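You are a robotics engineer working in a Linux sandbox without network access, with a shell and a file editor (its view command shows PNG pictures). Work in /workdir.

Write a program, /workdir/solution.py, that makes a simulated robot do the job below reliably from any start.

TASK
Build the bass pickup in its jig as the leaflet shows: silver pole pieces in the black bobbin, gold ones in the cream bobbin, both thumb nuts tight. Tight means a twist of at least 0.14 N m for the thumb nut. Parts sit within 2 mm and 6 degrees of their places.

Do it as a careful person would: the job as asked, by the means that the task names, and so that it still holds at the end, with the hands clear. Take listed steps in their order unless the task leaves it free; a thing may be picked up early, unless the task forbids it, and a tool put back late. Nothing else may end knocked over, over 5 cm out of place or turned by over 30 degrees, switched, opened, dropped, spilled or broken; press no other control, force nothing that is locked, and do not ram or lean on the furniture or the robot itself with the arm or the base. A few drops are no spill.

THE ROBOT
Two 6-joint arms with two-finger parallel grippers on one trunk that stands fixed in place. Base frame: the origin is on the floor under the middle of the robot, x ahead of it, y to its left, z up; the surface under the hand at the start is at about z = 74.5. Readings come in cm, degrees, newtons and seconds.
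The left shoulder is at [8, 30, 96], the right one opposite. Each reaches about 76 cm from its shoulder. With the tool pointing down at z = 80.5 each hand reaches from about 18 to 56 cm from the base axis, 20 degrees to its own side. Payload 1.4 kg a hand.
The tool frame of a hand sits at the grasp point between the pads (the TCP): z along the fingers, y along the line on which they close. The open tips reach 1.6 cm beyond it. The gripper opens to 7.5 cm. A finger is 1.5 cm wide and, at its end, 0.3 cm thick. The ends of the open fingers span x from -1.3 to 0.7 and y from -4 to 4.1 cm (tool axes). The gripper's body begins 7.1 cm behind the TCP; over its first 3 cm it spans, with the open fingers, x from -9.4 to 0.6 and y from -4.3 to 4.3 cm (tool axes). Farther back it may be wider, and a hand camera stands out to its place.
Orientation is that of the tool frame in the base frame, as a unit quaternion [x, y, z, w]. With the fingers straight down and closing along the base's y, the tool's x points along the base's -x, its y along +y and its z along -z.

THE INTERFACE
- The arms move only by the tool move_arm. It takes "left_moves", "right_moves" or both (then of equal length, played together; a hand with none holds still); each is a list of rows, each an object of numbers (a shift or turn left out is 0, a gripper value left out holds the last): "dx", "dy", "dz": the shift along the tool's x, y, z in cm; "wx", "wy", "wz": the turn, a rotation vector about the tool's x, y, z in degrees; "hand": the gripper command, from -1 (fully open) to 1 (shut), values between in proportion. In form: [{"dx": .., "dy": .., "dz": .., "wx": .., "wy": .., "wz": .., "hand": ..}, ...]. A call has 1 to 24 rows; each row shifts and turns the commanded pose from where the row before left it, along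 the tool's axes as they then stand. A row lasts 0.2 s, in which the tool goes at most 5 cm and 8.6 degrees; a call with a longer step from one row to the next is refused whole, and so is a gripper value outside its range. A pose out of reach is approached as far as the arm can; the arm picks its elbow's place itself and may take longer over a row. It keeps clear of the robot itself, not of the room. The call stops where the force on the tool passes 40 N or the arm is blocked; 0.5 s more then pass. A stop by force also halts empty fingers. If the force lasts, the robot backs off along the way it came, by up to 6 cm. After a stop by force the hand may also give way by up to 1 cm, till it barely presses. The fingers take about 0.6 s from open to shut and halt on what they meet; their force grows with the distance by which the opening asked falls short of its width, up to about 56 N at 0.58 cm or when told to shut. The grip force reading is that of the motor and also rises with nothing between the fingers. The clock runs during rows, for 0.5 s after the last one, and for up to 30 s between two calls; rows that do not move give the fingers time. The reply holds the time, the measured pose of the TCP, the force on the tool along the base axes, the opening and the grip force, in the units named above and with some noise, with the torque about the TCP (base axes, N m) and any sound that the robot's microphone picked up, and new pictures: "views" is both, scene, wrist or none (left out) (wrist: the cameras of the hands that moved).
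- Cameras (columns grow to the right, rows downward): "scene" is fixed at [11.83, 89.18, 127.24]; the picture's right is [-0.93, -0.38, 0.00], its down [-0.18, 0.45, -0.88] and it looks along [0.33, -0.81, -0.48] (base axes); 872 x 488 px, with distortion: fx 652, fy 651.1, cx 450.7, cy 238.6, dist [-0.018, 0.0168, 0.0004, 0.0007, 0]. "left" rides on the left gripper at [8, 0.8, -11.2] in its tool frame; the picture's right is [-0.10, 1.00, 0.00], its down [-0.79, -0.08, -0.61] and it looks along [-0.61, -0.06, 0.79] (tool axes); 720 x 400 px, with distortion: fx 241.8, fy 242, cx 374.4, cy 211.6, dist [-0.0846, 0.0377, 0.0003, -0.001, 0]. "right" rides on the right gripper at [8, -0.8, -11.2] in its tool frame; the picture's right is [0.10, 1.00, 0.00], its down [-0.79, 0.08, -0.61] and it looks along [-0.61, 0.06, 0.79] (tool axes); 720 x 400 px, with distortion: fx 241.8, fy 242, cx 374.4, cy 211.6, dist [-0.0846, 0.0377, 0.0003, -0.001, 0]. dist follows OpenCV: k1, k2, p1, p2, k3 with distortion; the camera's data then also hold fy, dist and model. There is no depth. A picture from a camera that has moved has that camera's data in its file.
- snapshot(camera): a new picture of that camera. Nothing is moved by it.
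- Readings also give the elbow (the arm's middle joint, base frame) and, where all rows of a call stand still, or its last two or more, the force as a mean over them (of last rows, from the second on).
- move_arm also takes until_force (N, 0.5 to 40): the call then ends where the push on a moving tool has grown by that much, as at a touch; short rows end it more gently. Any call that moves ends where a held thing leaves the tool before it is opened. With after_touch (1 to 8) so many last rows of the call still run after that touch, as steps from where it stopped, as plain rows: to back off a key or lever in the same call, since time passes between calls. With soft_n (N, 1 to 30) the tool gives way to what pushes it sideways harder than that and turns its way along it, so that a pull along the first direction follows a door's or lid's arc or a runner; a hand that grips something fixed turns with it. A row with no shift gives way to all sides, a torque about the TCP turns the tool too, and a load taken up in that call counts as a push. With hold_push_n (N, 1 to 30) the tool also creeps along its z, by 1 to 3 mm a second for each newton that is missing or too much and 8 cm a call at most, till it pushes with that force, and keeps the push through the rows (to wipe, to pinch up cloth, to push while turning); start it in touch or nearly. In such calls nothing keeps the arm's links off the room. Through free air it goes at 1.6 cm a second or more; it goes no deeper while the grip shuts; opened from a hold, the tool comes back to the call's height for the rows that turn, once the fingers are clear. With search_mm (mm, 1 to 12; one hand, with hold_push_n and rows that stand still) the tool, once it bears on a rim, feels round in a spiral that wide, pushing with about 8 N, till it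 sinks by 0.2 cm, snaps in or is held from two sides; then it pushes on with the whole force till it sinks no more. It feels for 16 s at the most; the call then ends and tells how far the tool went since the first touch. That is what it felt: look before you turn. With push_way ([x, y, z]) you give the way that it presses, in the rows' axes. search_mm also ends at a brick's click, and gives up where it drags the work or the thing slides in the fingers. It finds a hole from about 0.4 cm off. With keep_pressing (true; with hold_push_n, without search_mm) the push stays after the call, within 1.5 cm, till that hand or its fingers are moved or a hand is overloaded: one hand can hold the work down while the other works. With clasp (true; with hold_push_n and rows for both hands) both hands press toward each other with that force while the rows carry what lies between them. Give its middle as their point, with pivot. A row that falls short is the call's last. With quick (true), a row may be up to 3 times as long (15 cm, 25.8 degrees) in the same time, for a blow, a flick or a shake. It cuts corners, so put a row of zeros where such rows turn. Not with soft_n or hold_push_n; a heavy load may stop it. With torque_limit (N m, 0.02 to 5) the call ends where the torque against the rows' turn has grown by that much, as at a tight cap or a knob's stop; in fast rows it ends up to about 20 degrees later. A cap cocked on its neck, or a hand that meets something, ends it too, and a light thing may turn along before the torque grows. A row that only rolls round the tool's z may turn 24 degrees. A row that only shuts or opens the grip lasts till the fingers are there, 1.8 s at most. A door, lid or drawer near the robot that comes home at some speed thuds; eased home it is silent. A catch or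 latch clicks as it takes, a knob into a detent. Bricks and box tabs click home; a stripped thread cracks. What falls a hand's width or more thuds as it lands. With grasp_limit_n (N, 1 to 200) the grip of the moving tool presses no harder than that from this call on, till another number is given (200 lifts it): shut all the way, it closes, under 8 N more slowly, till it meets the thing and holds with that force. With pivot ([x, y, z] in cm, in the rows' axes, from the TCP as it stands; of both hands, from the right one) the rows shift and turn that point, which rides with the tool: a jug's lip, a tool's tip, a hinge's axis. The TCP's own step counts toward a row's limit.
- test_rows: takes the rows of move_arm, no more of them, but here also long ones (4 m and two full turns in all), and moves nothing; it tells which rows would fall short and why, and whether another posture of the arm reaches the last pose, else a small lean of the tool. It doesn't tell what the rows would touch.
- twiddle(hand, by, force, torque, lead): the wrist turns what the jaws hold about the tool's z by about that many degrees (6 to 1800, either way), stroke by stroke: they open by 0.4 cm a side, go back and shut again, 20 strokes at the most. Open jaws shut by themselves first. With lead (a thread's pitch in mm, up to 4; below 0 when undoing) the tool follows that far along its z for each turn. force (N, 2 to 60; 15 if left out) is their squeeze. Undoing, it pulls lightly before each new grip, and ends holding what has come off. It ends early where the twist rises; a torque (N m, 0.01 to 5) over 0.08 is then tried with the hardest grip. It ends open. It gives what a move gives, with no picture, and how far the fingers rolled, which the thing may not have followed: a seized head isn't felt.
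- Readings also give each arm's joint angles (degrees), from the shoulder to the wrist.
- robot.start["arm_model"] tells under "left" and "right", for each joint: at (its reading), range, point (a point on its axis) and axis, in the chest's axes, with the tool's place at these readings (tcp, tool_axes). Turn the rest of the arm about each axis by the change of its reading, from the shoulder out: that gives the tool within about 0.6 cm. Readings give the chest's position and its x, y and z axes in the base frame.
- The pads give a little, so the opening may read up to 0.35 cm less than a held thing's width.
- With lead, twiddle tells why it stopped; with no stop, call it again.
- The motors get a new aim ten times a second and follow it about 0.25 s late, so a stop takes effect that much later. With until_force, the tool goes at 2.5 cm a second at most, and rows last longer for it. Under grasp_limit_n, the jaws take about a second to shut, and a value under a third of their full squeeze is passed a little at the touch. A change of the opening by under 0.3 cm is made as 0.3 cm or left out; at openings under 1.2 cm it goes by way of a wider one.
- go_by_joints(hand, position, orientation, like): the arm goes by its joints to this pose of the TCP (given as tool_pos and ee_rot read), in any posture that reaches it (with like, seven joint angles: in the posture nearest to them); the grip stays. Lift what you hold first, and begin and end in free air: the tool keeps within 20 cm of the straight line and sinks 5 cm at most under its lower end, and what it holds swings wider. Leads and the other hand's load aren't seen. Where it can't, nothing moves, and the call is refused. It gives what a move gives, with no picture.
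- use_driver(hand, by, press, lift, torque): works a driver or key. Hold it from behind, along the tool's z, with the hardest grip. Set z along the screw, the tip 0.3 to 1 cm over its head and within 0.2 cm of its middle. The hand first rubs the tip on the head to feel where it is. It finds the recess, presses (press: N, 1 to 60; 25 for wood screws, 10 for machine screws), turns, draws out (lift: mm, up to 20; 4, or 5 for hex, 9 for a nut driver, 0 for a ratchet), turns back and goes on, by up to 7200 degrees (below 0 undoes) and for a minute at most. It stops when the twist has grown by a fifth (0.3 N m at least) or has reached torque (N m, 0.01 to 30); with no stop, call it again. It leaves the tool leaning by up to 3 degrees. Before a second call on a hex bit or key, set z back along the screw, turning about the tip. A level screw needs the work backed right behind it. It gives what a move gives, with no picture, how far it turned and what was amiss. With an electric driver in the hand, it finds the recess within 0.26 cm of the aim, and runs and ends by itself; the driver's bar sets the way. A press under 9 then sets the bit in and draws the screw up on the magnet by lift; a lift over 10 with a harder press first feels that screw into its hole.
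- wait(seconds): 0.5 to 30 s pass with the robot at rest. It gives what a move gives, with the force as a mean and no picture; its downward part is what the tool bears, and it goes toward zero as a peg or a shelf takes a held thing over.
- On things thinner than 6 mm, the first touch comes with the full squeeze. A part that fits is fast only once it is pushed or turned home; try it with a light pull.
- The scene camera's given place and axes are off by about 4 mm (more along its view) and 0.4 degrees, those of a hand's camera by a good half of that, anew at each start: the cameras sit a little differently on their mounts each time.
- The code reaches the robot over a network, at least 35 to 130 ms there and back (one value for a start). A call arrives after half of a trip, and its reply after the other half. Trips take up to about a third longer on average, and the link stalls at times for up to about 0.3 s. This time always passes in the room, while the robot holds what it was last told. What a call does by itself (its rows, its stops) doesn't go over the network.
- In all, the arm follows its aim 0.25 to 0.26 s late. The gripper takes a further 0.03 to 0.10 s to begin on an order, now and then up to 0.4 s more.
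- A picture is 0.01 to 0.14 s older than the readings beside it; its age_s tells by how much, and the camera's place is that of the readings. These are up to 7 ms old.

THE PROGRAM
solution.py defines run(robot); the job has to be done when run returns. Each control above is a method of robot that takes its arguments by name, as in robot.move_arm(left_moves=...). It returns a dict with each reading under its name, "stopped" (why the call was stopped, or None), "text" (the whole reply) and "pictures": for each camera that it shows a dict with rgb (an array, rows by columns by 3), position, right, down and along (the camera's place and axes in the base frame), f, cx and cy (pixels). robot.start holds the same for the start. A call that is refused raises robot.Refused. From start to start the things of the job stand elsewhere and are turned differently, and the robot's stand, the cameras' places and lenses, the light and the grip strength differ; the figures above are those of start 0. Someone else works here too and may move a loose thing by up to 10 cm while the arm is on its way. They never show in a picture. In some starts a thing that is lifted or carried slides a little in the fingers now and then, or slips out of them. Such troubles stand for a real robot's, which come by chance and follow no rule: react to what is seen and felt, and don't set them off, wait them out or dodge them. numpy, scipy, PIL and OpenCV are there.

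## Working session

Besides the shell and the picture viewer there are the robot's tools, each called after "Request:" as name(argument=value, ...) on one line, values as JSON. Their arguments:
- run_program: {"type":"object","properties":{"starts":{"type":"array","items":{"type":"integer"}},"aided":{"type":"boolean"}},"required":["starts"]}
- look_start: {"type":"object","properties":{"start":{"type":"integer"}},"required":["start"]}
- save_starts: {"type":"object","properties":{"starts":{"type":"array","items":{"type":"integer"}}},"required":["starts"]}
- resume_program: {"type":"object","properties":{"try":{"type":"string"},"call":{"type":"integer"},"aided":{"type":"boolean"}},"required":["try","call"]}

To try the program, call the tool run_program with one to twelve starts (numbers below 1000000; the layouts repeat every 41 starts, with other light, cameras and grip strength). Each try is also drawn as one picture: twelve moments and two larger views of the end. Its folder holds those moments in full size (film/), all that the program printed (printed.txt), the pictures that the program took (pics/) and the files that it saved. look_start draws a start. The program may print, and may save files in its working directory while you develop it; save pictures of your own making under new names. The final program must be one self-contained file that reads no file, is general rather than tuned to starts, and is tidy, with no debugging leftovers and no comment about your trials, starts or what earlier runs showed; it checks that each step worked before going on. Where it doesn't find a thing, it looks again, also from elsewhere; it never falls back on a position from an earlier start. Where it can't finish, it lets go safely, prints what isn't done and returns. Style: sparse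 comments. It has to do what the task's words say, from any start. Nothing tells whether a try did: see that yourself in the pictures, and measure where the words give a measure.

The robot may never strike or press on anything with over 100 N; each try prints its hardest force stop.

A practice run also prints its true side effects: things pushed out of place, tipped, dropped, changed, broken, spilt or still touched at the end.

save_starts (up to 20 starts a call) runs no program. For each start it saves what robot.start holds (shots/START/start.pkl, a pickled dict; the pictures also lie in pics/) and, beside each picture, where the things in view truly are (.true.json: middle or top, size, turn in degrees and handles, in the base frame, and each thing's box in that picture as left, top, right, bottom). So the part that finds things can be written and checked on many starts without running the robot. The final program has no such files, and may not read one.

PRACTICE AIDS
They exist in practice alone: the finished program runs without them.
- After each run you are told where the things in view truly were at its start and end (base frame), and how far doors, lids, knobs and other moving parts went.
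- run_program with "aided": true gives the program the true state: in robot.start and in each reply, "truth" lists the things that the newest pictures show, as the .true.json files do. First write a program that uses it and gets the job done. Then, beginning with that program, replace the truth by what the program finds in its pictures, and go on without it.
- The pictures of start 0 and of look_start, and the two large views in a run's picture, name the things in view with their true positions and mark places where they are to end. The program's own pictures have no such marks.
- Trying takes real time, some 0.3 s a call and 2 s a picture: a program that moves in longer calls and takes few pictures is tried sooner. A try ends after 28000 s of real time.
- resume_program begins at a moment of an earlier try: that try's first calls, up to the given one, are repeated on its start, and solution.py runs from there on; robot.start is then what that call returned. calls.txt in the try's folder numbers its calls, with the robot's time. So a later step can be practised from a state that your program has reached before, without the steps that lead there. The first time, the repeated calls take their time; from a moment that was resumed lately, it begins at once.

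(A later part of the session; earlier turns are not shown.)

```bash
cd /workdir/src; cat detect.py plan.py rig.py
```

```text
from room import *


def ray_image(view):
    u, v = np.meshgrid(np.arange(-4.5, view.w + 8, 8), np.arange(-4.5, view.h + 8, 8))
    d = np.float32(view.rays(np.stack([u, v], -1))).reshape(*u.shape, 3)
    return cv2.resize(d, None, fx=8, fy=8, interpolation=cv2.INTER_LINEAR)[8:8 + view.h, 8:8 + view.w]


def grown(mask, pixels):
    return cv2.dilate(np.uint8(mask), cv2.getStructuringElement(cv2.MORPH_ELLIPSE, (2 * pixels + 1,) * 2)) > 0


def local_median(view, mask, size):
    """The median colour of the masked pixels round each pixel; the others are set to a checker that leaves it unchanged."""
    small, mask = view.img[1::3, 1::3], mask[1::3, 1::3]
    checker = 255 * (np.indices(mask.shape).sum(0) % 2)
    out = cv2.medianBlur(np.uint8(np.where(mask[..., None], small, checker[..., None])), size)
    out[cv2.blur(np.float32(mask), (size, size)) < 0.06] = np.median(small[mask], 0) if mask.any() else 0
    return cv2.resize(np.float32(out), (view.w, view.h))


def foreground(view, board):
    """How surely each pixel shows a loose thing, and whether that can be told there."""
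    d, eye = ray_image(view), np.float32(view.T[:3, 3])
    table, felt, rack = (eye + d * ((z - eye[2]) / np.minimum(d[..., 2:], -0.05)) for z in (TABLE, 0.0, RACKS[0][1][2]))
    x, y = felt[..., 0], np.abs(felt[..., 1])
    on_board, on_rack = hits_box(eye, table, *BOARD, 2), hits_box(eye, table, *RACKS[0], 2) | hits_box(eye, table, *RACKS[1], 2)
    on_felt = (np.abs(x) < 13.09) & (y < 30.58) & ~on_rack
    label = (x > -13.05) & (x < -11.15) & (y < 7.55)
    holes = (np.hypot(rack[..., 0] + 6, (np.abs(rack[..., 1]) - 11.9) % 4.2 - 2.1) < 0.55) & on_rack
    hand = np.zeros(d.shape[:2], bool)
    for tool_pose, width in view.hands:
        hidden = behind_hand(tool_pose, width, eye, table[1::3, 1::3].reshape(-1, 3)).reshape(table[1::3, 1::3].shape[:2])
        hand |= grown(cv2.resize(np.uint8(hidden), (view.w, view.h), interpolation=cv2.INTER_NEAREST), 3)
    hidden = hand | (d[..., 2] > -0.2) | (np.abs(table[..., :2]) > (42, 50)).any(-1) | (table[..., 0] > 21) & (np.abs(table[..., 1]) < 33)
    for lo, hi in [BEAM] + POSTS:
        hidden |= grown(hits_box(np.float32(move(board, eye)), np.float32(move(board, table)), lo, hi, 1.05), 4)
    wood = is_wood(view.img)
    hue = (view.img[..., 2] + 10) / (view.img[..., 0] + 10)
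    hue /= np.median(hue[wood & ~hidden & ~on_felt]) if (wood & ~hidden & ~on_felt).any() else 0.5
    brass = (hue < 0.62) & ~hidden
    unknown = grown(label | holes | hits_box(eye, table, *JIG, 2) | hits_box(eye, table, *JIG_RIM, 2), 2) | hidden
    unknown |= grown((table[..., 0] > 16.5) & (np.abs(table[..., 1]) < 33) & (hue > 1.2), 2)
    here, odd = np.log(view.img + 10), np.full(d.shape[:2], 99.0, np.float32)
    for mask, plain, slack in ((~on_board, wood, 1.0), (on_felt, is_felt(view.img), 1.0), (on_rack, wood, 1.3),
                               (on_board & ~on_felt & ~on_rack, wood, 2.0)):
        change = here - np.log(local_median(view, mask & plain & ~unknown, 31) + 10)
        light = change.mean(-1)
        measure = np.sqrt((np.maximum(light, 0) / 0.3) ** 2 + (np.minimum(light, 0) / 0.65) ** 2
                          + ((change[..., 0] - change[..., 1]) / 0.16) ** 2 + ((change[..., 2] - change[..., 1]) / 0.2) ** 2) / slack
        odd = np.where(grown(mask, 1), np.minimum(odd, measure), odd)
    loose = np.maximum(odd ** 4 / (1 + odd ** 4), brass & unknown)
    return cv2.morphologyEx(loose, cv2.MORPH_OPEN, np.ones((3, 3))), ~unknown | brass


def silhouette(shape, T, view):
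    mask = np.zeros((view.h, view.w), np.uint8)
    for solid in shape.solids:
        uv = view.project(move(T, solid.points))
        if (uv > -2000).all():
            cv2.fillConvexPoly(mask, cv2.convexHull(np.int32(np.round(uv * 8))), 1, shift=3)
    return mask > 0


def resting(shape, rest, x):
    """Poses at x, y, heading and tilt (two angles), each let down until it touches; a tilt that nothing props is taken back."""
    shares = np.array([1.0, 0.8, 0.5, 0.0] if x[:, 3:].any() else [0.0])
    tilts = (shares[:, None, None] * np.c_[x[:, 3:], 0 * x[:, 0]]).reshape(-1, 3)
    x = np.tile(x, (len(shares), 1))
    T = np.tile(np.eye(4), (len(x), 1, 1))
    T[:, :3, :3] = (Rotation.from_rotvec(x[:, 2:3] * [0, 0, 1], True) * Rotation.from_rotvec(tilts, True)).as_matrix() @ rest
    T[:, :2, 3] = x[:, :2]
    points = np.r_[shape.points, shape.skin[:, :3]]
    P = placed(np.float32(T), np.float32(points[(points @ rest.T)[:, 2] < 0.1][::2]))
    inner = P[..., :2] + 0.15 * unit(x[:, None, :2] - P[..., :2]) * (np.abs(tilts).max(1) < 10)[:, None, None]
    T[:, 2, 3] = (support(inner[..., 0], inner[..., 1]) - P[..., 2]).max(1)
    T = T.reshape(len(shares), -1, 4, 4)
    return T[np.argmax(np.diff(T[..., 2, 3], axis=0, append=99) > 0, 0), np.arange(T.shape[1])]


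class Evidence:
    """What the views show of loose things that are not yet accounted for."""

    def __init__(self, views, board):
        self.views, self.maps = views, []
        for view in views:
            loose, known = foreground(view, board)
            near = np.minimum((25 * ray_image(view)[..., 2] / view.T[2, 3]) ** 2, 1)
            near[[0, -1]], near[:, [0, -1]] = 0, 0
            self.maps.append(np.float32(np.dstack([loose * known * near, known * near])))

    def explain(self, shape, T):
        for view, loose in zip(self.views, self.maps):
            loose[grown(silhouette(shape, T, view), 2)] = 0

    def at(self, k, P):
        view = self.views[k]
        return view.sample(self.maps[k], view.pixels(np.float32(P - view.T[:3, 3]) @ np.float32(view.T[:3, :3])))

    def peaks(self, height, radius, count):
        """Places where a thing of this size may lie."""
        cell = max(0.2, radius / 4)
        x, y = np.meshgrid(np.arange(-36, 21, cell), np.arange(-48, 48, cell))
        P = np.dstack([x, y, support(x, y) + height])
        sums = sum(self.at(k, P) for k in range(len(self.views)))
        layer = sums[..., 0] / (sums[..., 1] + 0.3) * (P[..., 2] < height + 1)
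        size = radius / cell
        blob = np.dot(np.dstack([cv2.GaussianBlur(layer, (0, 0), k * size, borderType=cv2.BORDER_CONSTANT) for k in (0.6, 2)]), np.float32([1, -0.8]))
        top = (blob == cv2.dilate(blob, np.ones((int(3 * size) | 1,) * 2))) & (blob > 0.04) & (x < 17.5) & (np.hypot(x - 1, y - 52) > 13)
        return P[top][np.argsort(-blob[top])[:count], :2]

    def best_views(self, centre, count):
        around = centre + lattice([-1, 0, 1], [-1, 0, 1], [0])
        worth = np.array([(self.at(k, around)[:, 1].mean() + 0.02) * unit(view.T[:3, 3] - centre)[2] * in_sight(view, around).mean()
                          for k, view in enumerate(self.views)])
        return [k for k in np.argsort(-worth)[:count] if worth[k] > 0]

    def cover(self, shape, T, chosen, grow=0.0):
        """For poses T, the loose and the judged area inside the silhouettes."""
        scale = 1 + 2 * grow / shape.size
        P, N, sums = placed(T, shape.skin[:, :3] * scale), (shape.skin[:, 3:] * scale.prod() / scale) @ np.swapaxes(T[:, :3, :3], 1, 2), 0
        for k in chosen:
            eye = self.views[k].T[:3, 3]
            facing = (N * unit(eye - P)).sum(-1)
            if P[..., 2].min() < 0:
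                facing *= ~hits_box(eye, P, *BOARD, 0.995)
            sums = sums + self.at(k, P) * np.maximum(facing, 0)[..., None]
        if shape is POLE and not grow and T[0, 2, 2] > 0.9:
            # The side of a silver pole mirrors what it stands on, so it counts only if it shows.
            side = shape.skin[:, 5] == 0
            sums[:, side] *= ((sums[:, side] @ [1, -0.6]).sum(1) > 0)[:, None, None]
        return sums.sum(1)

    def search(self, shape, rest, tilt, seed, known, rng):
        """The best pose near seed, first by silhouettes and then by edges, and how good it is."""
        chosen = self.best_views(np.r_[seed, 0.5], 7)
        if not chosen:
            return 0.0, None
        spread = np.array([0.3 * shape.radius, 0.3 * shape.radius, 25, tilt, tilt])
        x = np.r_[seed, 0, 0, 0] + rng.normal(size=(400, 5)) * spread * [1, 1, 15, 1, 1]
        for _ in range(9):
            T = resting(shape, rest, x)
            sums = self.cover(shape, T, chosen)
            loose, judged = sums.T
            score = loose - 0.45 * judged
            best = np.argsort(-score)[:8]
            spread = spread * 0.7
            x = np.r_[x[best], x[np.repeat(best, 10)] + rng.normal(size=(80, 5)) * spread]
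        if score[best[0]] < 0.1:
            return 0.0, None
        views, x = [self.views[k] for k in chosen[:6]], x[0]
        fits = [T[best[0]]]
        if shape is not POLE:
            spread, x = np.array([0.1 * shape.radius, 0.1 * shape.radius, 6, 0.7 * tilt, 0.7 * tilt]), x[None]
            for count in (800, 300, 150, 80):
                x = np.r_[x, x[rng.integers(len(x), size=count)] + rng.normal(size=(count, 5)) * spread]
                T = resting(shape, rest, x)
                x, spread = x[np.argsort(-edge_scores(shape, T, views, known))[:6]], spread / 2
            fits.append(resting(shape, rest, x)[0])
        spread = np.diag([0.5 + tilt / 8, 0.5 + tilt / 8, 6, 0.25, 0.25, 0.05]) ** 2
        T, _, share = max((fit_part(shape, T, spread, views, 0.3, known) for T in fits), key=lambda fit: fit[2])
        inside, snug, wide = (self.cover(shape, T[None], chosen, grow)[0] for grow in (0.0, 0.1, 0.6))
        full, around = inside[0] / (inside[1] + 0.1), (wide - snug)[0] / (abs(wide - snug)[1] + 1)
        return share + 0.3 * (full - np.clip(around, 0, 1)), T

    def colour(self, shape, T):
        """Tells the two kinds of pole and bobbin apart by their median colour against the table's."""
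        samples = []
        for k in self.best_views(T[:3, 3], 5):
            view = self.views[k]
            P, N = move(T, 0.85 * shape.skin[:, :3] + 0.15 * shape.skin[:, :3] * np.abs(unit(shape.skin[:, 3:]))), unit(shape.skin[:, 3:]) @ T[:3, :3].T
            on = ((N * unit(view.T[:3, 3] - P)).sum(1) > 0.15) & in_sight(view, P) & (np.abs(shape.skin[:, 5]) > 0 if shape is BOBBIN else N[:, 2] > 0.5)
            if on.any():
                samples.append((view.sample(view.img, view.project(P[on])) + 5) / (np.median(view.img[is_wood(view.img)], 0) + 5))
        c = np.median(np.concatenate(samples), 0) if samples else np.ones(3)
        return c[2] / c[0] if shape is POLE else c[1]

    def find(self, shape, count, known):
        """The likeliest places of so many parts of this shape."""
        rng = np.random.default_rng(0)
        candidates = [self.search(shape, rest, tilt, seed, known, rng) for rest, height, radius, tilt in RESTS[shape.name]
                      for seed in self.peaks(height, radius, 2 * count + 3)]
        found = []
        for quality, T in sorted((c for c in candidates if c[0] > 0.3), key=lambda c: -c[0]):
            clash = any(overlap(shape, T, *other) for other in known + [(shape, at) for at in found])
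            DEBUG.append((shape, quality, T, clash, len(found) < count))  # dev
            if quality > 0.45 and len(found) < count and not clash:
                found.append(T)
                self.explain(shape, T)
        return found


DEBUG = []  # dev
UPRIGHT, LYING = np.eye(3), rot([0, 90, 0])
# How each part may rest: its turn, the height and size of its trace, and how far it may tilt.
RESTS = {"cover": [(UPRIGHT, 1.2, 3.0, 6)], "bobbin": [(UPRIGHT, 0.9, 2.2, 18), (LYING, 1.2, 2.0, 5)],
         "nut": [(LYING, 1.1, 0.9, 15), (UPRIGHT, 2.3, 0.9, 0)], "pole": [(UPRIGHT, 2.15, 0.45, 0), (LYING, 0.5, 0.55, 10)]}


def overlap(shape, T, other, at):
    P = move(inv(at) @ T, 0.8 * shape.skin[:, :3])
    return np.min([s.distance(P) for s in other.solids]) < -0.1


def in_sight(view, P):
    uv = view.project(P)
    seen = (uv > 2).all(1) & (uv < [view.w - 3, view.h - 3]).all(1)
    for tool_pose, width in view.hands:
        seen &= ~behind_hand(tool_pose, width, view.T[:3, 3], P)
    return seen
from detect import *


def turns(axis, angles):
    return np.array([frame(rot(np.multiply(axis, a))) for a in angles])


def on_pad(P):
    """Whether points (tool axes) lie on the inner face of a finger."""
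    return (P[..., 2] < 1.6) & (P[..., 2] > -1.5) & (P[..., 0] < 0.65) & (P[..., 0] > np.interp(-P[..., 2], -SECTIONS[0], SECTIONS[1]))


class Grasps:
    """Ways to hold a part, and the turns that leave it looking the same.

    Each has a tool pose in the part's frame, a width, a cost, and the step (tool axes) that draws the fingers out of holes.
    """

    def __init__(self, rows, alike):
        self.poses, self.widths, self.costs, self.exits = (np.array(column) for column in zip(*rows))
        self.alike = alike


def round_grasps(width, span, heights, deepest, leans):
    """The pads lie along the axis, between the ends of span; the tips reach no more than deepest past it if the part lies."""
    axis = np.outer(np.linspace(*span, 40), [0, 0, 1])
    for lean in leans:
        R = tool(0, lean)
        pad, way = R @ [0, 0, 1.05], np.sign(lean)
        past = (way * (FINGER_POINTS @ R.T - pad)[:, 0]).max()
        for back in [0.0] + [past - deepest] * int(20 < abs(lean) < 160 and past > deepest + 0.05):
            for height in heights:
                G = frame(R, np.array([-way * back, 0, height]) - pad)
                touch = on_pad(move(inv(G), axis)).mean() * (span[1] - span[0])
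                if touch > 0.45:
                    yield G, width, 2.5 * max(1.0 - touch, 0) + back, np.zeros(3)


def end_grasps(length, offsets):
    """The pads close on the ends of a round part that lies."""
    for way, offset in lattice((1, -1), offsets):
        R = rot([90 * way, 0, 0])
        yield frame(R, -R @ [offset, 0, 1.35]), length, 0.5 + abs(offset), np.zeros(3)


def side_grasps(across, bottom):
    """The pads close across the width."""
    for lean, offset in lattice(np.arange(-45, 46, 7.5), (0, 1.5, -1.5, 3, -3)):
        R = tool(90, lean)
        G = frame(R, (0, offset - (R @ [0, 0, 1.2])[1], bottom - (FINGER_POINTS @ R.T)[:, 2].min()))
        yield G, across, abs(lean) / 60 + (offset / 2.2) ** 2, np.zeros(3)


def hole_grasps(top, rows):
    """The front corners of the fingers dip into the outer holes of a row and pinch what lies between them."""
    for lean, x in lattice(np.arange(20, 56, 5), rows):
        R, slope = tool(0, lean), math.tan(math.radians(lean))
        depth = min(0.4, 0.95 / (slope + 1 / slope))
        corner = np.array([x + depth * (slope - 1 / slope) / 2, 0, top - depth])
        yield frame(R, corner - R @ [0.65, 0, 1.6]), 4.7, 4 * (0.4 - depth), R.T @ [0, 0, 0.9]


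SPINS, HALF_TURN = turns([0, 0, 1], range(0, 360, 10)), turns([0, 0, 1], (0, 180))
BOTH_ENDS = turns([0, 1, 0], (0, 180))
GRASPS = {"pole": Grasps([*round_grasps(0.95, (-1.0, 1.0), (-0.1, 0.3, 0.6, 0.9, 1.2), 0.38, range(-90, 91, 5)), *end_grasps(2.2, [0])],
                         (BOTH_ENDS[:, None] @ SPINS).reshape(-1, 4, 4)),
          "nut": Grasps([*round_grasps(2.15, (0.5, 1.5), (0.9, 1.2, 1.5), 0.8, range(-175, 181, 5)), *end_grasps(3.0, (0, 0.6, -0.7))], SPINS),
          "bobbin": Grasps([*side_grasps(2.2, -0.3), *hole_grasps(0.65, [0])], (BOTH_ENDS[:, None] @ HALF_TURN).reshape(-1, 4, 4)),
          "cover": Grasps([*side_grasps(5.35, -0.1), *hole_grasps(1.05, [ROW, -ROW])], HALF_TURN)}


def all_costs(arm, room, grasps, at, spare=0.7, least=0.04):
    """The costs and the tool's poses for a part at this pose, by the part's turns and the grasps."""
    T = at @ grasps.alike[:, None] @ grasps.poses
    cost = np.where((T[..., 2, 2] < -0.4) & (np.abs(T[..., 2, 1]) < 0.75), 0.0, np.inf)
    on = np.isfinite(cost)
    sight = unit(placed(T[on], arm.mount[None, :3, 3])[:, 0] - at[:3, 3])[:, 2]
    cost[on] = arm.strain(T[on]) + 3 * T[on][:, 2, 1] ** 2 + 2 * np.maximum(T[on][:, 2, 2] + 0.85, 0) + 3 * np.maximum(0.7 - sight, 0) ** 2
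    for width in np.unique(grasps.widths):
        on = (cost < 12) & (grasps.widths == width)
        if on.any():
            cost[on] += room.crowding(T[on], width, spare, least)
    return np.where(cost < 12, cost, np.inf), T


def reach_costs(*args, **options):
    """The least cost of each grasp, and the tool's pose for it."""
    cost, T = all_costs(*args, **options)
    best = cost.argmin(0), np.arange(cost.shape[1])
    return cost[best], T[best]
from plan import *

HANDS = tuple(SIDE)


class Trouble(Exception):
    """A step did not go as planned."""


def tools(yaws, leans, sides=(0.0,)):
    return np.array([frame(tool(*angles)) for angles in lattice(yaws, leans, sides)])


class Rig:
    """The robot at its table: both arms and the way from place to place."""

    def __init__(self, robot):
        self.robot = robot
        self.board = find_board(View(robot.start["pictures"]["scene"]))
        self.room = Room(self.board)
        self.arms = {hand: Arm(robot, hand, self.board) for hand in HANDS}
        for hand, arm in self.arms.items():
            arm.look(robot.start["pictures"][hand])
            arm.sync()
        self.busy = set(HANDS)

    def use(self, hand):
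        """Gives this arm, with the other one out of the way."""
        for other in self.busy - {hand}:
            self.park(self.arms[other])
        self.busy = {hand}
        return self.arms[hand]

    def park(self, arm):
        s = SIDE[arm.hand]
        self.travel(arm, inv(self.board) @ frame(tool(40 * s, 0), (23, 44 * s, 99)))

    def travel(self, arm, goal, load=None, opening=None):
        """Up, across by the joints at a height that is clear, and down."""
        start = arm.pose
        for height in np.arange(min(start[2, 3], goal[2, 3]), 32, 1.5):
            stops = [arm.joints_for(raised(T, max(height - T[2, 3], 0))) for T in (start, goal)]
            across = np.array([arm.tool_at(q) for q in self.between(arm, *stops, 3.0)])
            if self.room.clearance(across, max(arm.width, opening or 0), load).min() > 1.5:
                break
        path = [arm.q]
        for T in self.steps(start, max(height - start[2, 3], 0)):
            path.append(arm.joints_for(T))
        options = {} if opening is None else {"openings": {len(path) - 1: opening}, "grasp_limit_n": 200}
        path += self.between(arm, path[-1], stops[1], 7.0)
        path += [arm.joints_for(T) for T in self.steps(goal, max(height - goal[2, 3], 0))[-2::-1] + [goal]]
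        stopped = arm.follow(path[1:], **options)
        if stopped:
            raise Trouble(stopped)

    @staticmethod
    def steps(T, rise):
        n = math.ceil(rise / 2.0)
        return [raised(T, rise * (k + 1) / n) for k in range(n)]

    @staticmethod
    def between(arm, a, b, step):
        span = np.linalg.norm(forward(arm.hand, a)[:3, 3] - forward(arm.hand, b)[:3, 3])
        n = max(1, math.ceil(max(np.abs(b - a).max(), 2 * span) / step))
        return [a + (b - a) * (k + 1) / n for k in range(n)]

    def viewpoints(self, hand, target, distance, turn=0.0):
        """Poses from which the hand's camera has the target in free sight, the best first."""
        arm, back = self.arms[hand], inv(self.board)
        toward = np.asarray(target, float)[:2] - move(back, (6.0, 30.0 * SIDE[hand], 0))[:2]
        yaw, lean, far, row = lattice(np.arange(-60, 61, 15), np.arange(-20, 66, 5), [1, 1.2, 1.45, 1.75], [-0.3, -0.42, -0.55]).T
        T = np.tile(np.eye(4), (len(yaw), 1, 1))
        T[:, :3, :3] = Rotation.from_euler("ZY", np.c_[math.degrees(math.atan2(toward[1], toward[0])) + yaw, -lean], True).as_matrix() @ DOWN
        sight = np.einsum("nij,nj->ni", T[:, :3, :3] @ arm.mount[:3, :3], unit(np.c_[0 * row, row, 1 + 0 * row]))
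        T[:, :3, 3] = target - distance * far[:, None] * sight - T[:, :3, :3] @ arm.mount[:3, 3]
        cost = 0.3 * arm.strain(T) + np.abs(yaw - turn) / 30 + 6 * (1 + sight[:, 2]) + 2.5 * (far - 1) + 3 * np.abs(row + 0.42)
        cost[self.room.clearance(T, FULL_OPENING) < 2.5] = np.inf
        order = [k for k in np.argsort(cost) if np.isfinite(cost[k])]
        return T[order], cost[order]

    def survey(self, distance=24.0):
        """Pictures of the whole table from both hands."""
        targets = [(x, y, 0) for k, y in enumerate((-32, -16, 0, 16, 32)) for x in (-20, -7, 6)[::1 if k % 2 else -1]]
        options = {hand: [self.viewpoints(hand, target, distance) for target in targets] for hand in HANDS}
        costs = {hand: np.array([cost[0] if len(cost) else np.inf for _, cost in options[hand]]) for hand in HANDS}
        views = []
        for hand in HANDS:
            arm = self.use(hand)
            arm.grip(FULL_OPENING)
            for k in np.flatnonzero(costs[hand] < np.minimum(*costs.values()) + 1.5)[::int(SIDE[hand])]:
                self.travel(arm, options[hand][k][0][0])
                views.append(arm.look())
        return views
```

```bash
cd /workdir/src; cat bench.py job.py
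```

```text
from rig import *

STOCK = ((COVER, 1), (BOBBIN, 2), (NUT, 2), (POLE, 8))


def truth(bench, shape, T): return bench.robot.error(shape, T)  # dev
class Part:
    def __init__(self, shape):
        self.shape, self.pose, self.tint, self.fitted = shape, None, None, False


def backed(T, distance):
    """The pose drawn back upward in the plane of its fingers."""
    return frame(None, distance * unit([0, 0, 1] - T[2, 1] * T[:3, 1])) @ T


def spread_in(R, turn, shift):
    """A covariance of turns and shifts that are given along the axes R."""
    both = np.kron(np.eye(2), R)
    return both @ np.diag(np.r_[turn, shift]) ** 2 @ both.T


class Bench(Rig):
    """Finding, taking and setting down the parts."""

    def __init__(self, robot):
        super().__init__(robot)
        self.parts = [Part(shape) for shape, count in STOCK for _ in range(count)]
        self.studs = [frame(None, (0, y, PLATE + 0.65)) for y in (-STUD, STUD)]
        self.held, self.holder, self.in_hand, self.held_width, self.exit = None, None, None, 0.0, None

    def things(self, but=None, near=None):
        found = [(p.shape, p.pose) for p in self.parts if p is not but and p is not self.held and p.pose is not None] + [RAILS_AT]
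        return [(shape, T) for shape, T in found if near is None or np.linalg.norm(T[:3, 3] - near[:3, 3]) < shape.radius + 7]

    def map_room(self, but=None):
        self.room.update(self.things(but) + [(STUD_POST, T) for T in self.studs])

    def take_stock(self, views):
        """Looks in the views for the parts whose place is not known."""
        evidence = Evidence(views, self.board)
        for thing in self.things():
            evidence.explain(*thing)
        for shape, _ in STOCK:
            missing = [p for p in self.parts if p.shape is shape and p.pose is None]
            for part, T in zip(missing, evidence.find(shape, len(missing), self.things()) if missing else []):
                part.pose, part.tint = T, evidence.colour(shape, T)
                note("found", shape.name, T[:3, 3], T[:3, 2], part.tint)
        self.map_room()

    def views_of(self, targets, distance, turns):
        """Pictures of the targets from these sides, by the hand that sees them better."""
        views = []
        for target, turn in zip(targets, turns):
            options = {hand: self.viewpoints(hand, target, distance, turn) for hand in HANDS}
            hand = min(HANDS, key=lambda h: np.min(options[h][1], initial=np.inf) + 1.5 * (h not in self.busy))
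            if len(options[hand][0]):
                arm = self.use(hand)
                self.travel(arm, options[hand][0][0], opening=FULL_OPENING)
                views.append(arm.look())
        return views

    def look_for(self, part, place):
        """Seeks a part round the place where it was last, then all over the table."""
        part.pose = None
        self.map_room()
        place, views = np.r_[place[:2], 0.5], []
        for shifts, distance, turns in (([(0, 0, 0)] * 2, 21, (-35, 35)), ([(7, 7, 0), (7, -7, 0), (-7, -7, 0), (-7, 7, 0)], 21, (0, 0, 0, 0))):
            views += self.views_of(place + shifts, distance, turns)
            self.take_stock(views)
            if part.pose is not None:
                return
        self.take_stock(views + self.survey())

    def refit(self, part, views, reach=0.6):
        """Measures a part anew where it rests. Tells whether it is there."""
        spread = spread_in(np.eye(3), (0.5, 0.5, 4), (reach / 2, reach / 2, 0.02))
        others = self.things(part, part.pose)
        T, _, share = max((fit_part(part.shape, part.pose, spread, views, r, others) for r in (0.1, reach)), key=lambda fit: fit[2])
        note("  refit", part.shape.name, "share %.2f" % share, twist(T, part.pose), [v.agree for v in views], truth(self, part.shape, T))
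        if share > 0.3:
            part.pose = T
        return share > 0.3

    def spots(self, part, toward, count=5):
        """Free, flat places where a part can be set down."""
        self.map_room(part)
        size = part.shape.radius
        P = move(inv(self.board), lattice(np.arange(28, 54, 2.0), np.arange(-46, 47, 2.0), [FELT_HEIGHT]))
        ring = np.concatenate([circle(np.zeros(3), r, 16)[:, 0] for r in np.linspace(0.1, 1, 5)])
        ground, around = support(P[:, 0], P[:, 1]), P[:, None] + ring * (size + 0.6)
        flat = np.ptp(support(around[..., 0], around[..., 1]), axis=1) < 0.01
        T = np.array([frame(None, (*p[:2], z)) for p, z in zip(P, ground)])
        free = flat & (ground < 0.1) & (self.room.gaps(T, ring * (size + 1.2), [1])[0] > -1.0)
        roomy = sum(np.maximum(self.room.gaps(T, ring * (size + more), [2])[0], -2) for more in (1, 3, 6))
        cost = np.linalg.norm(P - toward, axis=1) / 20 + np.abs(move(self.board, P)[:, 0] - 42) / 8 - roomy / 2 - ground
        chosen = []
        for k in np.flatnonzero(free)[np.argsort(cost[free])]:
            if len(chosen) < count and all(np.linalg.norm(T[k, :3, 3] - other[:3, 3]) > 12 for other in chosen):
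                chosen.append(T[k])
        return chosen

    def rests(self, part, toward):
        """Poses in which the part may be set down on its way."""
        shape, headings = part.shape, turns([0, 0, 1], range(0, 360 if part.shape is NUT else 180, 30))
        ways = [np.eye(4), *(headings @ frame(LYING))] if shape in (POLE, NUT) else headings
        return [spot @ raised(way, -move(way, shape.points)[:, 2].min()) for spot in self.spots(part, toward) for way in ways]

    def route(self, part, goal):
        """The first leg of a part's best way to its goal: the hand, its pose at the part, the grasp's number, and where to go."""
        grasps = GRASPS[part.shape.name]
        self.map_room(part)

        def costs(at):
            return np.array([reach_costs(arm, self.room, grasps, at)[0] for arm in self.arms.values()])

        start, end = costs(part.pose) + [[0.3 * (hand not in self.busy)] for hand in HANDS], costs(goal)
        if part.shape is BOBBIN:
            end[:, ~grasps.exits.any(1)] = np.inf
        legs, targets, onward = (start + end + grasps.costs)[None], [goal], np.zeros(1)
        if legs.min() > REGRASP + 1:
            rests = self.rests(part, (part.pose[:3, 3] + goal[:3, 3]) / 2)
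            there = np.array([costs(at) for at in rests])
            last = (there + end + grasps.costs).min((1, 2)) + REGRASP
            more = np.array([((c + there + grasps.costs).min((1, 2)) + last).min() for c in there]) + REGRASP
            legs, targets = np.r_[legs, start + there + grasps.costs], targets + rests
            onward = np.r_[0, np.minimum(last, more)]
        total = legs + onward[:, None, None]
        if not np.isfinite(total.min()):
            raise Trouble(f"no way to take the {part.shape.name}")
        leg, hand, k = np.unravel_index(total.argmin(), total.shape)
        arm = self.arms[HANDS[hand]]
        note("route", part.shape.name, part.pose[:3, 3], arm.hand, "cost %.1f direct %.1f" % (total.min(), total[0].min()), "to", targets[leg][:3, 3], targets[leg][:3, 2], "G", rotvec(DOWN @ grasps.poses[k][:3, :3]), grasps.poses[k][:3, 3])
        return arm, reach_costs(arm, self.room, grasps, part.pose)[1][k], k, targets[leg]

    def pick(self, part, arm, T, number):
        self.use(arm.hand)
        self.map_room(part)
        grasps, grasp = GRASPS[part.shape.name], inv(part.pose) @ T
        width, self.exit = grasps.widths[number], frame(None, grasps.exits[number])
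        in_holes = grasps.exits[number].any()
        spare = 0.65 if in_holes else next((s for s in (1.8, 1.4, 1.0) if self.room.gaps(T, finger_points(width + s), [1])[0] > 0), 0.8)
        self.map_room()
        self.travel(arm, backed(T @ self.exit, 2.0 if in_holes else part.shape.size[2] / 2 + 2.5), opening=width + spare)
        stops = [grasp @ self.exit] * int(in_holes) + [grasp]
        for k in range(8):
            if not self.refit(part, [arm.look()], 0.3 if k else 0.6):
                arm.line(backed(arm.pose, 3.0))
                self.look_for(part, part.pose[:3, 3])
                raise Trouble(f"the {part.shape.name} was not where it had been")
            off = twist(part.pose @ stops[0], arm.pose)
            note("  off", off, arm.q)
            if np.linalg.norm(off[3:5]) < 0.17 + 0.03 * k and abs(off[5]) < 0.11 + 0.03 * k + 0.2 * (len(stops) - 1):
                stops.pop(0)
                if not stops:
                    break
            arm.line(part.pose @ stops[0], 1.0)
        arm.grip(0, GRIP[part.shape.name])
        note("  closed", arm.width, width)
        if not width - 0.45 < arm.width < width + 0.3:
            arm.grip(width + spare)
            self.withdraw(arm)
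            self.look_for(part, part.pose[:3, 3])
            raise Trouble(f"the fingers missed the {part.shape.name}")
        view = arm.look()
        centred = frame(None, -view.tool[:3, 1] * move(inv(view.tool), part.pose[:3, 3])[1] * (part.shape in (POLE, NUT)))
        part.pose = centred @ part.pose
        self.refit(part, [view], 0.3)
        self.held, self.holder, self.in_hand, self.held_width = part, arm, inv(view.tool) @ part.pose, arm.width
        note("  in hand", self.in_hand[:3, 3], self.in_hand[:3, 2])
        self.map_room()
        self.check(arm.line(backed(arm.pose, 2.5), 1.0))

    def check(self, stopped=None):
        """Makes sure that the part is still in the hand."""
        if self.holder.width < self.held_width - 0.4 or stopped:
            raise Trouble(stopped or "the part slipped out")

    def see_held(self):
        """Measures where the part sits in the fingers; how far it is from the camera cannot be seen."""
        arm, shape = self.holder, self.held.shape
        view = arm.look()
        T = view.tool @ self.in_hand
        sight = unit(T[:3, 3] - view.T[:3, 3])
        spread = spread_in(view.tool[:3, :3], (0.7, 1.0 if shape in (POLE, NUT) else 3.0, 0.7), (0, 0, 0))
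        spread[3:, 3:] = 0.12 ** 2 * (np.eye(3) - 0.97 * np.outer(sight, sight))
        T, _, share = fit_part(shape, T, spread, [view], 0.3, self.things(near=T))
        note("  held", shape.name, "share %.2f" % share, twist(inv(view.tool) @ T, self.in_hand), view.agree, truth(self, shape, T))
        self.in_hand = inv(view.tool) @ T
        return view

    def carry(self, target, height):
        """Brings the held part to this height over its target. Gives the pose that it is to take there."""
        arm, shape = self.holder, self.held.shape
        grasps = Grasps([(inv(self.in_hand), self.held_width, 0.0, None)], GRASPS[shape.name].alike)
        cost, T = reach_costs(arm, self.room, grasps, target, spare=0.4, least=-0.25)
        note("carry cost", cost)
        if not np.isfinite(cost[0]):
            raise Trouble(f"the {shape.name} sits badly in the hand")
        self.travel(arm, raised(T[0], height), move(self.in_hand, shape.points))
        self.check()
        return T[0] @ self.in_hand

    def lower(self, pose):
        """Moves the held part onto this pose and lets go."""
        arm = self.holder
        for height in (0.6, -0.1):
            self.see_held()
            goal = raised(pose, height) @ inv(self.in_hand)
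            self.check(arm.line(goal, 0.5, free=height > 0))
            note("  lower", twist(arm.pose, goal))
        self.release(pose)

    def release(self, pose):
        arm, part = self.holder, self.held
        arm.grip(self.held_width + 0.7)
        part.pose, self.held = pose, None
        self.withdraw(arm)
        self.map_room()

    def withdraw(self, arm):
        out = arm.pose @ self.exit
        arm.follow([arm.joints_for(backed(out, height)) for height in (0, 0.6, 1.2, 1.9, 2.6)])

    def fetch(self, part, goal):
        """Ends with the part in a hand that can put it at its goal."""
        for _ in range(5):
            arm, T, number, target = self.route(part, goal)
            self.pick(part, arm, T, number)
            if target is goal:
                return
            self.lower(self.carry(target, 1.5))
        raise Trouble(f"the {part.shape.name} cannot be taken the right way")


REGRASP = 2.0
GRIP = {"pole": 25, "nut": 25, "bobbin": 20, "cover": 20}
from bench import *

BOBBIN_TOP = PLATE + 1.3
TURNING = Grasps(round_grasps(2.15, (0.5, 1.5), (1.2, 1.4), 9.0, range(-30, 51, 5)), SPINS)


def squared(T, alike):
    """The one of a part's like poses that is turned least."""
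    poses = T @ alike
    return poses[np.trace(poses, axis1=1, axis2=2).argmax()]


class Job(Bench):
    def find_studs(self):
        views = self.views_of([T[:3, 3] * [1, 0.5, 1] for T in self.studs for _ in range(2)], 15, (-40, 40, 40, -40))
        for k, T in enumerate(self.studs):
            self.studs[k], _, share = fit_part(STUD_POST, T, spread_in(np.eye(3), [0.1] * 3, (0.1, 0.1, 0.01)), views, 0.18, self.things(near=T))
            note("stud", self.studs[k][:3, 3], share, self.robot.plate())

    @property
    def plate(self):
        a, b = (T[:3, 3] for T in self.studs)
        return frame(rot([0, 0, math.degrees(math.atan2(a[0] - b[0], b[1] - a[1]))]), (*(a + b)[:2] / 2, PLATE))

    def see_in_jig(self, part, guesses):
        """Measures a part that has been let go in the jig. Each guess is a pose with its play; gives the name of the one that fits."""
        views = self.views_of([part.pose[:3, 3]] * 2, 16, (-40, 40))
        others = self.things(part, part.pose)
        fits = [(name, *fit_part(part.shape, T, spread_in(np.eye(3), turn, shift), views, 2 * max(shift), others)) for name, T, turn, shift in guesses]
        name, T, _, share = max(fits, key=lambda fit: fit[3] - 0.04 * (fit[0] == "askew"))
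        note("  in jig", name, T[:3, 3], rotvec(T[:3, :3]), " ".join("%s %.2f" % (f[0], f[3]) for f in fits), truth(self, part.shape, T))
        if share < 0.25:
            self.look_for(part, part.pose[:3, 3])
            raise Trouble(f"the {part.shape.name} is not where it was put")
        part.pose = T
        return name

    def guide(self, poses):
        """Leads the held part slowly through these poses, as far as what it meets lets it."""
        arm = self.holder
        corners = [arm.pose] + [T @ inv(self.in_hand) for T in poses]
        path = []
        for a, b in zip(corners, corners[1:]):
            d = twist(b, a)
            n = 1 + int(np.linalg.norm(d[3:]) / 0.15 + np.linalg.norm(d[:3]) / 2)
            path += [arm.joints_for(shifted(a, d * (k + 1) / n)) for k in range(n)]
        self.check(arm.follow(path, free=False))

    def fit_bobbin(self, part, x):
        """Dips one corner into the pocket, slides it against the end rail and then the near rail, and lets the rest drop in."""
        seat = self.plate @ frame(None, (x, 0, 0.65))
        corner = frame(None, (-1.1, -4.4, -0.65))

        def dipped(x, y, z, pitch, roll):
            return seat @ corner @ frame(rot([pitch, -roll, 0]), (x, y, z)) @ inv(corner)

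        start = dipped(-0.4, 0.5, 0.6, 2.5, 10)
        self.fetch(part, start)
        way_up = inv(start) @ self.carry(start, 2.0)
        for height in (0.7, 0.0):
            self.see_held()
            self.check(self.holder.line(raised(start, height) @ way_up @ inv(self.in_hand), 0.5))
        self.see_held()
        self.guide([dipped(*step) @ way_up for step in ((0.3, 0.5, 0.55, 2.5, 10), (0.3, 0.5, 0.12, 2.5, 10), (0.25, -0.4, 0.12, 2.5, 10),
                                                        (0.2, -0.3, 0.12, 0, 10), (-0.3, -0.15, 0, 0, 10), (-0.2, -0.1, 0, 0, 5))])
        self.release(seat)
        guesses = [("seated", seat, (0.2, 0.3, 0.4), (0.06, 0.06, 0.015)), ("askew", raised(seat, 0.35), (1, 3, 2), (0.3, 0.3, 0.15))]
        guesses += [("askew", raised(seat, 0.2) @ frame(rot([0, s, 0])), (0.5, 1.5, 1), (0.25, 0.1, 0.04)) for s in (11, -11)]
        guesses += [("askew", raised(seat, 0.17) @ frame(rot([s, 0, 0])), (0.2, 0.3, 0.4), (0.06, 0.2, 0.015)) for s in (2.3, -2.3)]
        if self.see_in_jig(part, guesses) != "seated":
            raise Trouble("the bobbin is not down in its pocket")

    def engage(self, pose, mouths, depth):
        """Lowers the held part from this pose, at which it just meets its mates at the mouths, till it is on or in them."""
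        arm, shape, rim = self.holder, self.held.shape, mouths[0][2]
        self.see_held()
        self.check(arm.line(raised(pose, 0.55) @ inv(self.in_hand), 0.7))
        for _ in range(10):
            self.see_held()
            tips = move(self.in_hand @ inv(pose), mouths)
            middle = tips.mean(0)
            left = arm.aim(tips, mouths)
            arm.sink(middle, rim - 0.5)
            d1 = rim - move(arm.pose, middle)[2]
            if d1 > 0.12:
                arm.sink(middle, rim - depth - 0.15)
                if rim - move(arm.pose, middle)[2] < depth - 0.15:
                    note("  wiggle", rim - move(arm.pose, middle)[2])
                    self.guide([frame(None, (x, y, -depth - 0.1)) @ pose for x, y in ((0.15, 0), (0, 0.15), (-0.15, 0), (0, -0.15), (0, 0))])
            self.check()
            view = arm.look()
            T = view.tool @ self.in_hand
            others = self.things(near=T)
            inside, _, s1 = fit_part(shape, frame(T[:3, :3], (*pose[:2, 3], T[2, 3])), spread_in(np.eye(3), [0.7] * 3, (0.04, 0.04, 0.3)), [view], 0.4, others)
            on_rim, _, s2 = fit_part(shape, frame(T[:3, :3], (*T[:2, 3], pose[2, 3])), spread_in(np.eye(3), [0.7] * 3, (0.2, 0.2, 0.03)), [view], 0.4, others)
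            felt, seen = pose[2, 3] - T[2, 3], pose[2, 3] - inside[2, 3]
            note("  peck left %.2f d1 %.2f felt %.2f seen %.2f" % (left, d1, felt, seen), "shares %.2f %.2f" % (s1, s2), "T", twist(T, pose), "rim", twist(on_rim, pose), "true", truth(self, shape, pose), arm.q)
            if felt > 0.3 and seen > 0.3:
                self.in_hand = inv(view.tool) @ inside
                return
            self.in_hand = inv(view.tool) @ on_rim
            arm.sink(move(self.in_hand @ inv(pose), mouths).mean(0), rim + 0.5)
        raise Trouble(f"the {shape.name} will not go on")

    def fit_pole(self, part, bobbin, y):
        mouth = move(bobbin.pose, (0, y, 0.65))
        goal = frame(None, mouth + (0, 0, 0.3))
        self.fetch(part, goal)
        pose = raised(self.carry(goal, 2.3), 0.8)
        self.engage(pose, [mouth], 0.7)
        self.release(raised(pose, -1.3))
        self.see_in_jig(part, [("seated", part.pose, [0.5] * 3, (0.04, 0.04, 0.03)), ("proud", raised(part.pose, 0.6), [2] * 3, (0.05, 0.05, 0.3))])

    def fit_cover(self, part):
        seat = raised(self.plate, 1.0)
        goal = raised(seat, 0.8)
        self.fetch(part, goal)
        pose = raised(self.carry(goal, 2.3), 0.5)
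        self.engage(pose, [T[:3, 3] + (0, 0, 0.65) for T in self.studs], 0.55)
        self.release(seat)
        self.see_in_jig(part, [("seated", seat, [0.3] * 3, (0.06, 0.06, 0.03)), ("askew", raised(seat, 0.7), [4] * 3, (0.2, 0.2, 0.4))])

    def start_nut(self, part, stud):
        goal = raised(stud, 1.55)
        self.fetch(part, goal)
        pose = raised(self.carry(goal, 2.0), 0.6)
        self.engage(pose, [stud[:3, 3] + (0, 0, 0.65)], 0.6)
        self.release(raised(pose, -0.6))
        self.see_in_jig(part, [("seated", part.pose, [1.0] * 3, (0.06, 0.06, 0.15))])

    def tighten(self, part):
        self.map_room(part)
        seat, best = frame(None, (*part.pose[:2, 3], 4.1)), (-np.inf,)
        for hand, arm in self.arms.items():
            cost, T = all_costs(arm, self.room, TURNING, seat, 0.9)
            for steps in range(2, 13):
                runs = np.array([np.roll(cost, -k, 0) for k in range(steps + 1)])
                worth = math.log(steps) - 0.25 * runs.max(0) - 0.25 * runs.mean(0) - 0.3 * TURNING.costs
                first, k = np.unravel_index(worth.argmax(), worth.shape)
                if worth[first, k] > best[0]:
                    best = (worth[first, k], hand, [T[(first + n) % len(SPINS), k] for n in range(steps, -1, -1)])
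        _, hand, stroke = best
        arm, turned = self.use(hand), 0.0
        note("tighten", hand, len(stroke), best[0], rotvec(stroke[0][:3, :3] @ DOWN), rotvec(stroke[-1][:3, :3] @ DOWN))
        self.map_room()
        self.travel(arm, raised(stroke[0], 3.0), opening=3.1)
        arm.look()
        count = 0
        while turned < 7.3 * 360:
            height = max(0.4 - 0.07 * turned / 360, 0)
            arm.line(raised(stroke[0], height))
            if count % 4 == 0 or count < 3:
                view = arm.look()
                self.refit(part, [view], 0.3)
            if np.linalg.norm(twist(raised(stroke[0], height), arm.pose)[3:]) > 0.17:
                arm.line(raised(stroke[0], height))
            start = arm.pose
            arm.grip(0, 33)
            path = [arm.joints_for(raised(T, height - 0.2)) for T in stroke]
            arm.follow([q for a, b in zip(path, path[1:]) for q in ((a + b) / 2, b)], free=False)
            turned -= twist(arm.pose, start)[2]
            r = arm.reply
            note("  stroke", count, "%.0f" % turned, r[hand + "_wrist_torque"], r[hand + "_ft_force"], arm.width, r[hand + "_grip_force"], twist(start, raised(stroke[0], height))[3:], twist(arm.pose, raised(stroke[-1], height))[2:], path[-1] - arm.q)
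            arm.grip(3.1)
            if count % 4 == 0 or count < 3:
                arm.look()
            arm.follow([arm.joints_for(raised(T, height + 0.1)) for T in stroke[-2:0:-1]])
            part.pose, count = raised(seat, height), count + 1
        arm.line(backed(arm.pose, 3.0))
```

```bash
cd /workdir/src; cat xp.py dbg.py mont.py; cat ../tmp/sv.py; ls ../tmp ../exp ../runs | head -150
```

```text
import sys,pickle,time,os,traceback
from dbg import *
from job import *
class Wrap:
    """practice wrapper: counts calls, keeps the newest truth"""
    def __init__(s,robot,calls=0,B=None):
        s.robot=robot; s.start=robot.start; s.calls=calls; s.truth=robot.start.get('truth') or []; s.Refused=robot.Refused; s.B=B; s.time=0; s.pics=0
        s.out=sys.stdout; sys.stdout=open('log.txt','w',buffering=1); s.note_truth()
        for name in ('move_arm','snapshot','go_by_joints','twiddle','wait','test_rows'):
            def wrap(f,name=name):
                def g(**kw):
                    r=f(**kw); s.calls+=1; s.last=r; s.time=r.get('time_s',s.time); s.pics+=name=='snapshot'
                    if r.get('truth'): s.truth=r['truth']; s.note_truth()
                    if r.get('stopped'): print('!! stopped',r['stopped'],s.calls)
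                    if 'sound' in r.get('text',''): print('!! ',[l for l in r['text'].split('\n') if 'sound' in l],s.calls)
                    return r
                return g
            setattr(s,name,wrap(getattr(robot,name)))
    def note_truth(s):
        if s.B is None and any(t['name']=='pickup kit board' for t in s.truth): s.B=true_board(s.truth)
    def error(s,shape,T):
        c=[(move(inv(s.B),t['centre'])-T[:3,3],t['tilt'],(t['yaw']-rotvec(s.B[:3,:3])[2])%180-90) for t in s.truth if SH.get(t['name']) is shape] if s.B is not None else []
        if not c: return '#%d'%s.calls
        d,tilt,yaw=min(c,key=lambda c:np.linalg.norm(c[0])); return 'TRUE%s t%d y%.0f #%d'%(d,tilt,yaw,s.calls)
    def plate(s):
        return [(move(inv(s.B),t['centre']),t['yaw']) for t in s.truth if t['name']=='pickup baseplate']
def save(job,name):
    x=job.robot; room=job.room; job.room=None
    for o in (job,*job.arms.values()): o.robot=None
    for a in job.arms.values(): a.reply={k:v for k,v in a.reply.items() if k!='pictures'}
    pickle.dump((job,x.calls,x.B,[p.shape.name for p in job.parts]),open(name+'.state','wb'))
    for o in (job,*job.arms.values()): o.robot=x
    job.room=room; print('=== saved',name,'call',x.calls,'time',x.time,'pics',x.pics)
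def restore(robot,f):
    job,calls,B,names=pickle.load(open(f,'rb')); x=Wrap(robot,calls,B) if robot else None
    for o in (job,*job.arms.values()): o.robot=x
    for p,n in zip(job.parts,names): p.shape={s.name:s for s in (POLE,NUT,BOBBIN,COVER)}[n]
    job.room=Room(job.board); job.map_room()
    return job
def keep_views():
    old=Arm.look
    def look(s,picture=None):
        v=old(s,picture); v.truth=s.robot.truth; v.hand=s.hand; v.q=s.q; dumpv([v],'v%04d.view'%s.robot.calls); return v
    Arm.look=look
def dumpv(views,f):
    imgs=[v.img for v in views]
    for v in views: v.img=None
    pickle.dump(views,open(f,'wb'))
    for v,i in zip(views,imgs): v.img=i
def loadv(f):
    V=pickle.load(open(f,'rb'))
    for v in (V if isinstance(V,list) else [V]): v.img=cv2.GaussianBlur(v.rgb.astype(np.float32),(0,0),.6)
    return V
from shapes import *
from mont import *
np.set_printoptions(precision=2,suppress=True,linewidth=220)
def overlay(view,items,centre,half=3.0,size=240,others=(),g=.7,raw=False):
    """zoomed crop round a world point with the model edges drawn"""
    c=view.project(np.array(centre,float)); r=half*view.f[0]/np.linalg.norm(np.array(centre)-view.T[:3,3]); k=size/(2*r)
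    M=np.array([[k,0,size/2-k*c[0]],[0,k,size/2-k*c[1]]])
    im=cv2.warpAffine(view.rgb[...,::-1],M,(size,size),flags=cv2.INTER_CUBIC); im=(255*(im/255.)**g).astype(np.uint8)
    if not raw:
      for shape,T in items:
        for a in visible_edges(shape,T,view,others)[1]:
            p=M@np.r_[a,1]
            if abs(p).max()<2000: cv2.circle(im,tuple(np.int32(p*8)),8,(255,0,255),-1,cv2.LINE_AA,3)
    return im
def ang(T):
    return np.r_[T[:3,3],rotvec(T[:3,:3])]
SH={'wound bobbin':BOBBIN,'pole piece':POLE,'thumb nut':NUT,'bass pickup cover':COVER}
def true_board(items):
    b=[t for t in items if t['name']=='pickup kit board'][0]
    return frame(rot([0,0,b['yaw']+90]),(*b['centre'][:2],75.4))
def truth_of(V):
    seen={}; B=true_board([t for v in V for t in v.truth])
    for v in V:
        for t in v.truth:
            if t['name'] in SH:
                c=np.array(t['centre']); k=[k for k in seen if k[0]==t['name'] and np.linalg.norm(np.array(k[1])-c)<.8]
                seen[k[0] if k else (t['name'],tuple(c))]=t
    return [(SH[t['name']],move(inv(B),t['centre']),t['tilt']) for t in seen.values()]
import cv2, numpy as np, pickle, sys
def load(f):
    if f.endswith('.pkl'): return pickle.load(open(f,'rb'))['rgb'][...,::-1].copy()
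    return cv2.imread(f)
def mont(ims,cols,out='/workdir/tmp/m.png',scale=1,labels=None):
    ims=[cv2.resize(i,None,fx=scale,fy=scale,interpolation=cv2.INTER_CUBIC if scale>1 else cv2.INTER_AREA) if scale!=1 else i.copy() for i in ims]
    h=max(i.shape[0] for i in ims); w=max(i.shape[1] for i in ims)
    rows=-(-len(ims)//cols); M=np.zeros((rows*h,cols*w,3),np.uint8)
    for k,i in enumerate(ims):
        if labels: cv2.putText(i,str(labels[k]),(4,16),0,.55,(0,255,255),1,cv2.LINE_AA)
        M[k//cols*h:k//cols*h+i.shape[0],k%cols*w:k%cols*w+i.shape[1]]=i
    cv2.imwrite(out,M)
if __name__=='__main__':
    mont([load(f) for f in sys.argv[3:]],int(sys.argv[1]),scale=float(sys.argv[2]),labels=[f.split('/')[-1] for f in sys.argv[3:]])
def crop(f,x0,y0,x1,y1,g=1.0):
    im=load(f)[y0:y1,x0:x1]
    return (255*(im/255.)**g).astype(np.uint8)
import sys; sys.path.insert(0,'/workdir/src')
from xp import *
# sv.py run centre half cols calls...
run=sys.argv[1]; c=eval(sys.argv[2]); half=float(sys.argv[3]); cols=int(sys.argv[4])
mont([overlay(loadv('/workdir/runs/%s/v%04d.view'%(run,int(k)))[0],[],c,half,1320//cols if cols>2 else 500,raw=True) for k in sys.argv[5:]],cols,labels=sys.argv[5:])
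../exp:

../runs:
004_start30
005_start0
006_start0
007_start0
008_start0
009_start0
010_start0
011_start0
011_start1
012_start0
013_start0
014_start0
015_start0
016_start0
017_start1
018_start1
019_start1
020_start1
021_start0
022_start2
023_start2
024_start0
025_start0
025_start8
026_start1
026_start10
026_start15
026_start19
026_start21
026_start25
026_start29
026_start33
026_start35
026_start4
026_start40
026_start8
027_start1
027_start21
027_start23
027_start29
027_start40
027_start8
028_start0
029_start0
029_start5
030_start0
031_start0
032_start0
033_start0
034_start0
035_start0
036_start0
037_start0
038_start0
039_start0
040_start0
041_start0
042_start0
043_start0
044_start0
045_start0
046_start0
046_start4
046_start7
047_start0
048_start0
049_start0
050_start0
051_start0
052_start0

../tmp:
V0.pkl
a.png
a.py
b.png
ba.pkl
ba.py
be.py
bm.py
c.png
cache.py
det.py
err.py
err2.py
f1.py
f2.py
f3.py
far.py
felt.py
fr.py
hy.py
inst.pkl
known_1.pkl
known_10.pkl
known_15.pkl
known_19.pkl
known_21.pkl
known_23.pkl
known_25.pkl
known_29.pkl
known_33.pkl
known_35.pkl
known_4.pkl
known_40.pkl
known_8.pkl
lag.py
lag2.py
m.png
o1
o2
ov.py
p.py
pl.py
r1.py
r2.py
r3.py
sv.py
t1.py
t2.py
t_board.py
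t_fit.py
t_kal.py
tab.py
tune.py
vv.py
```

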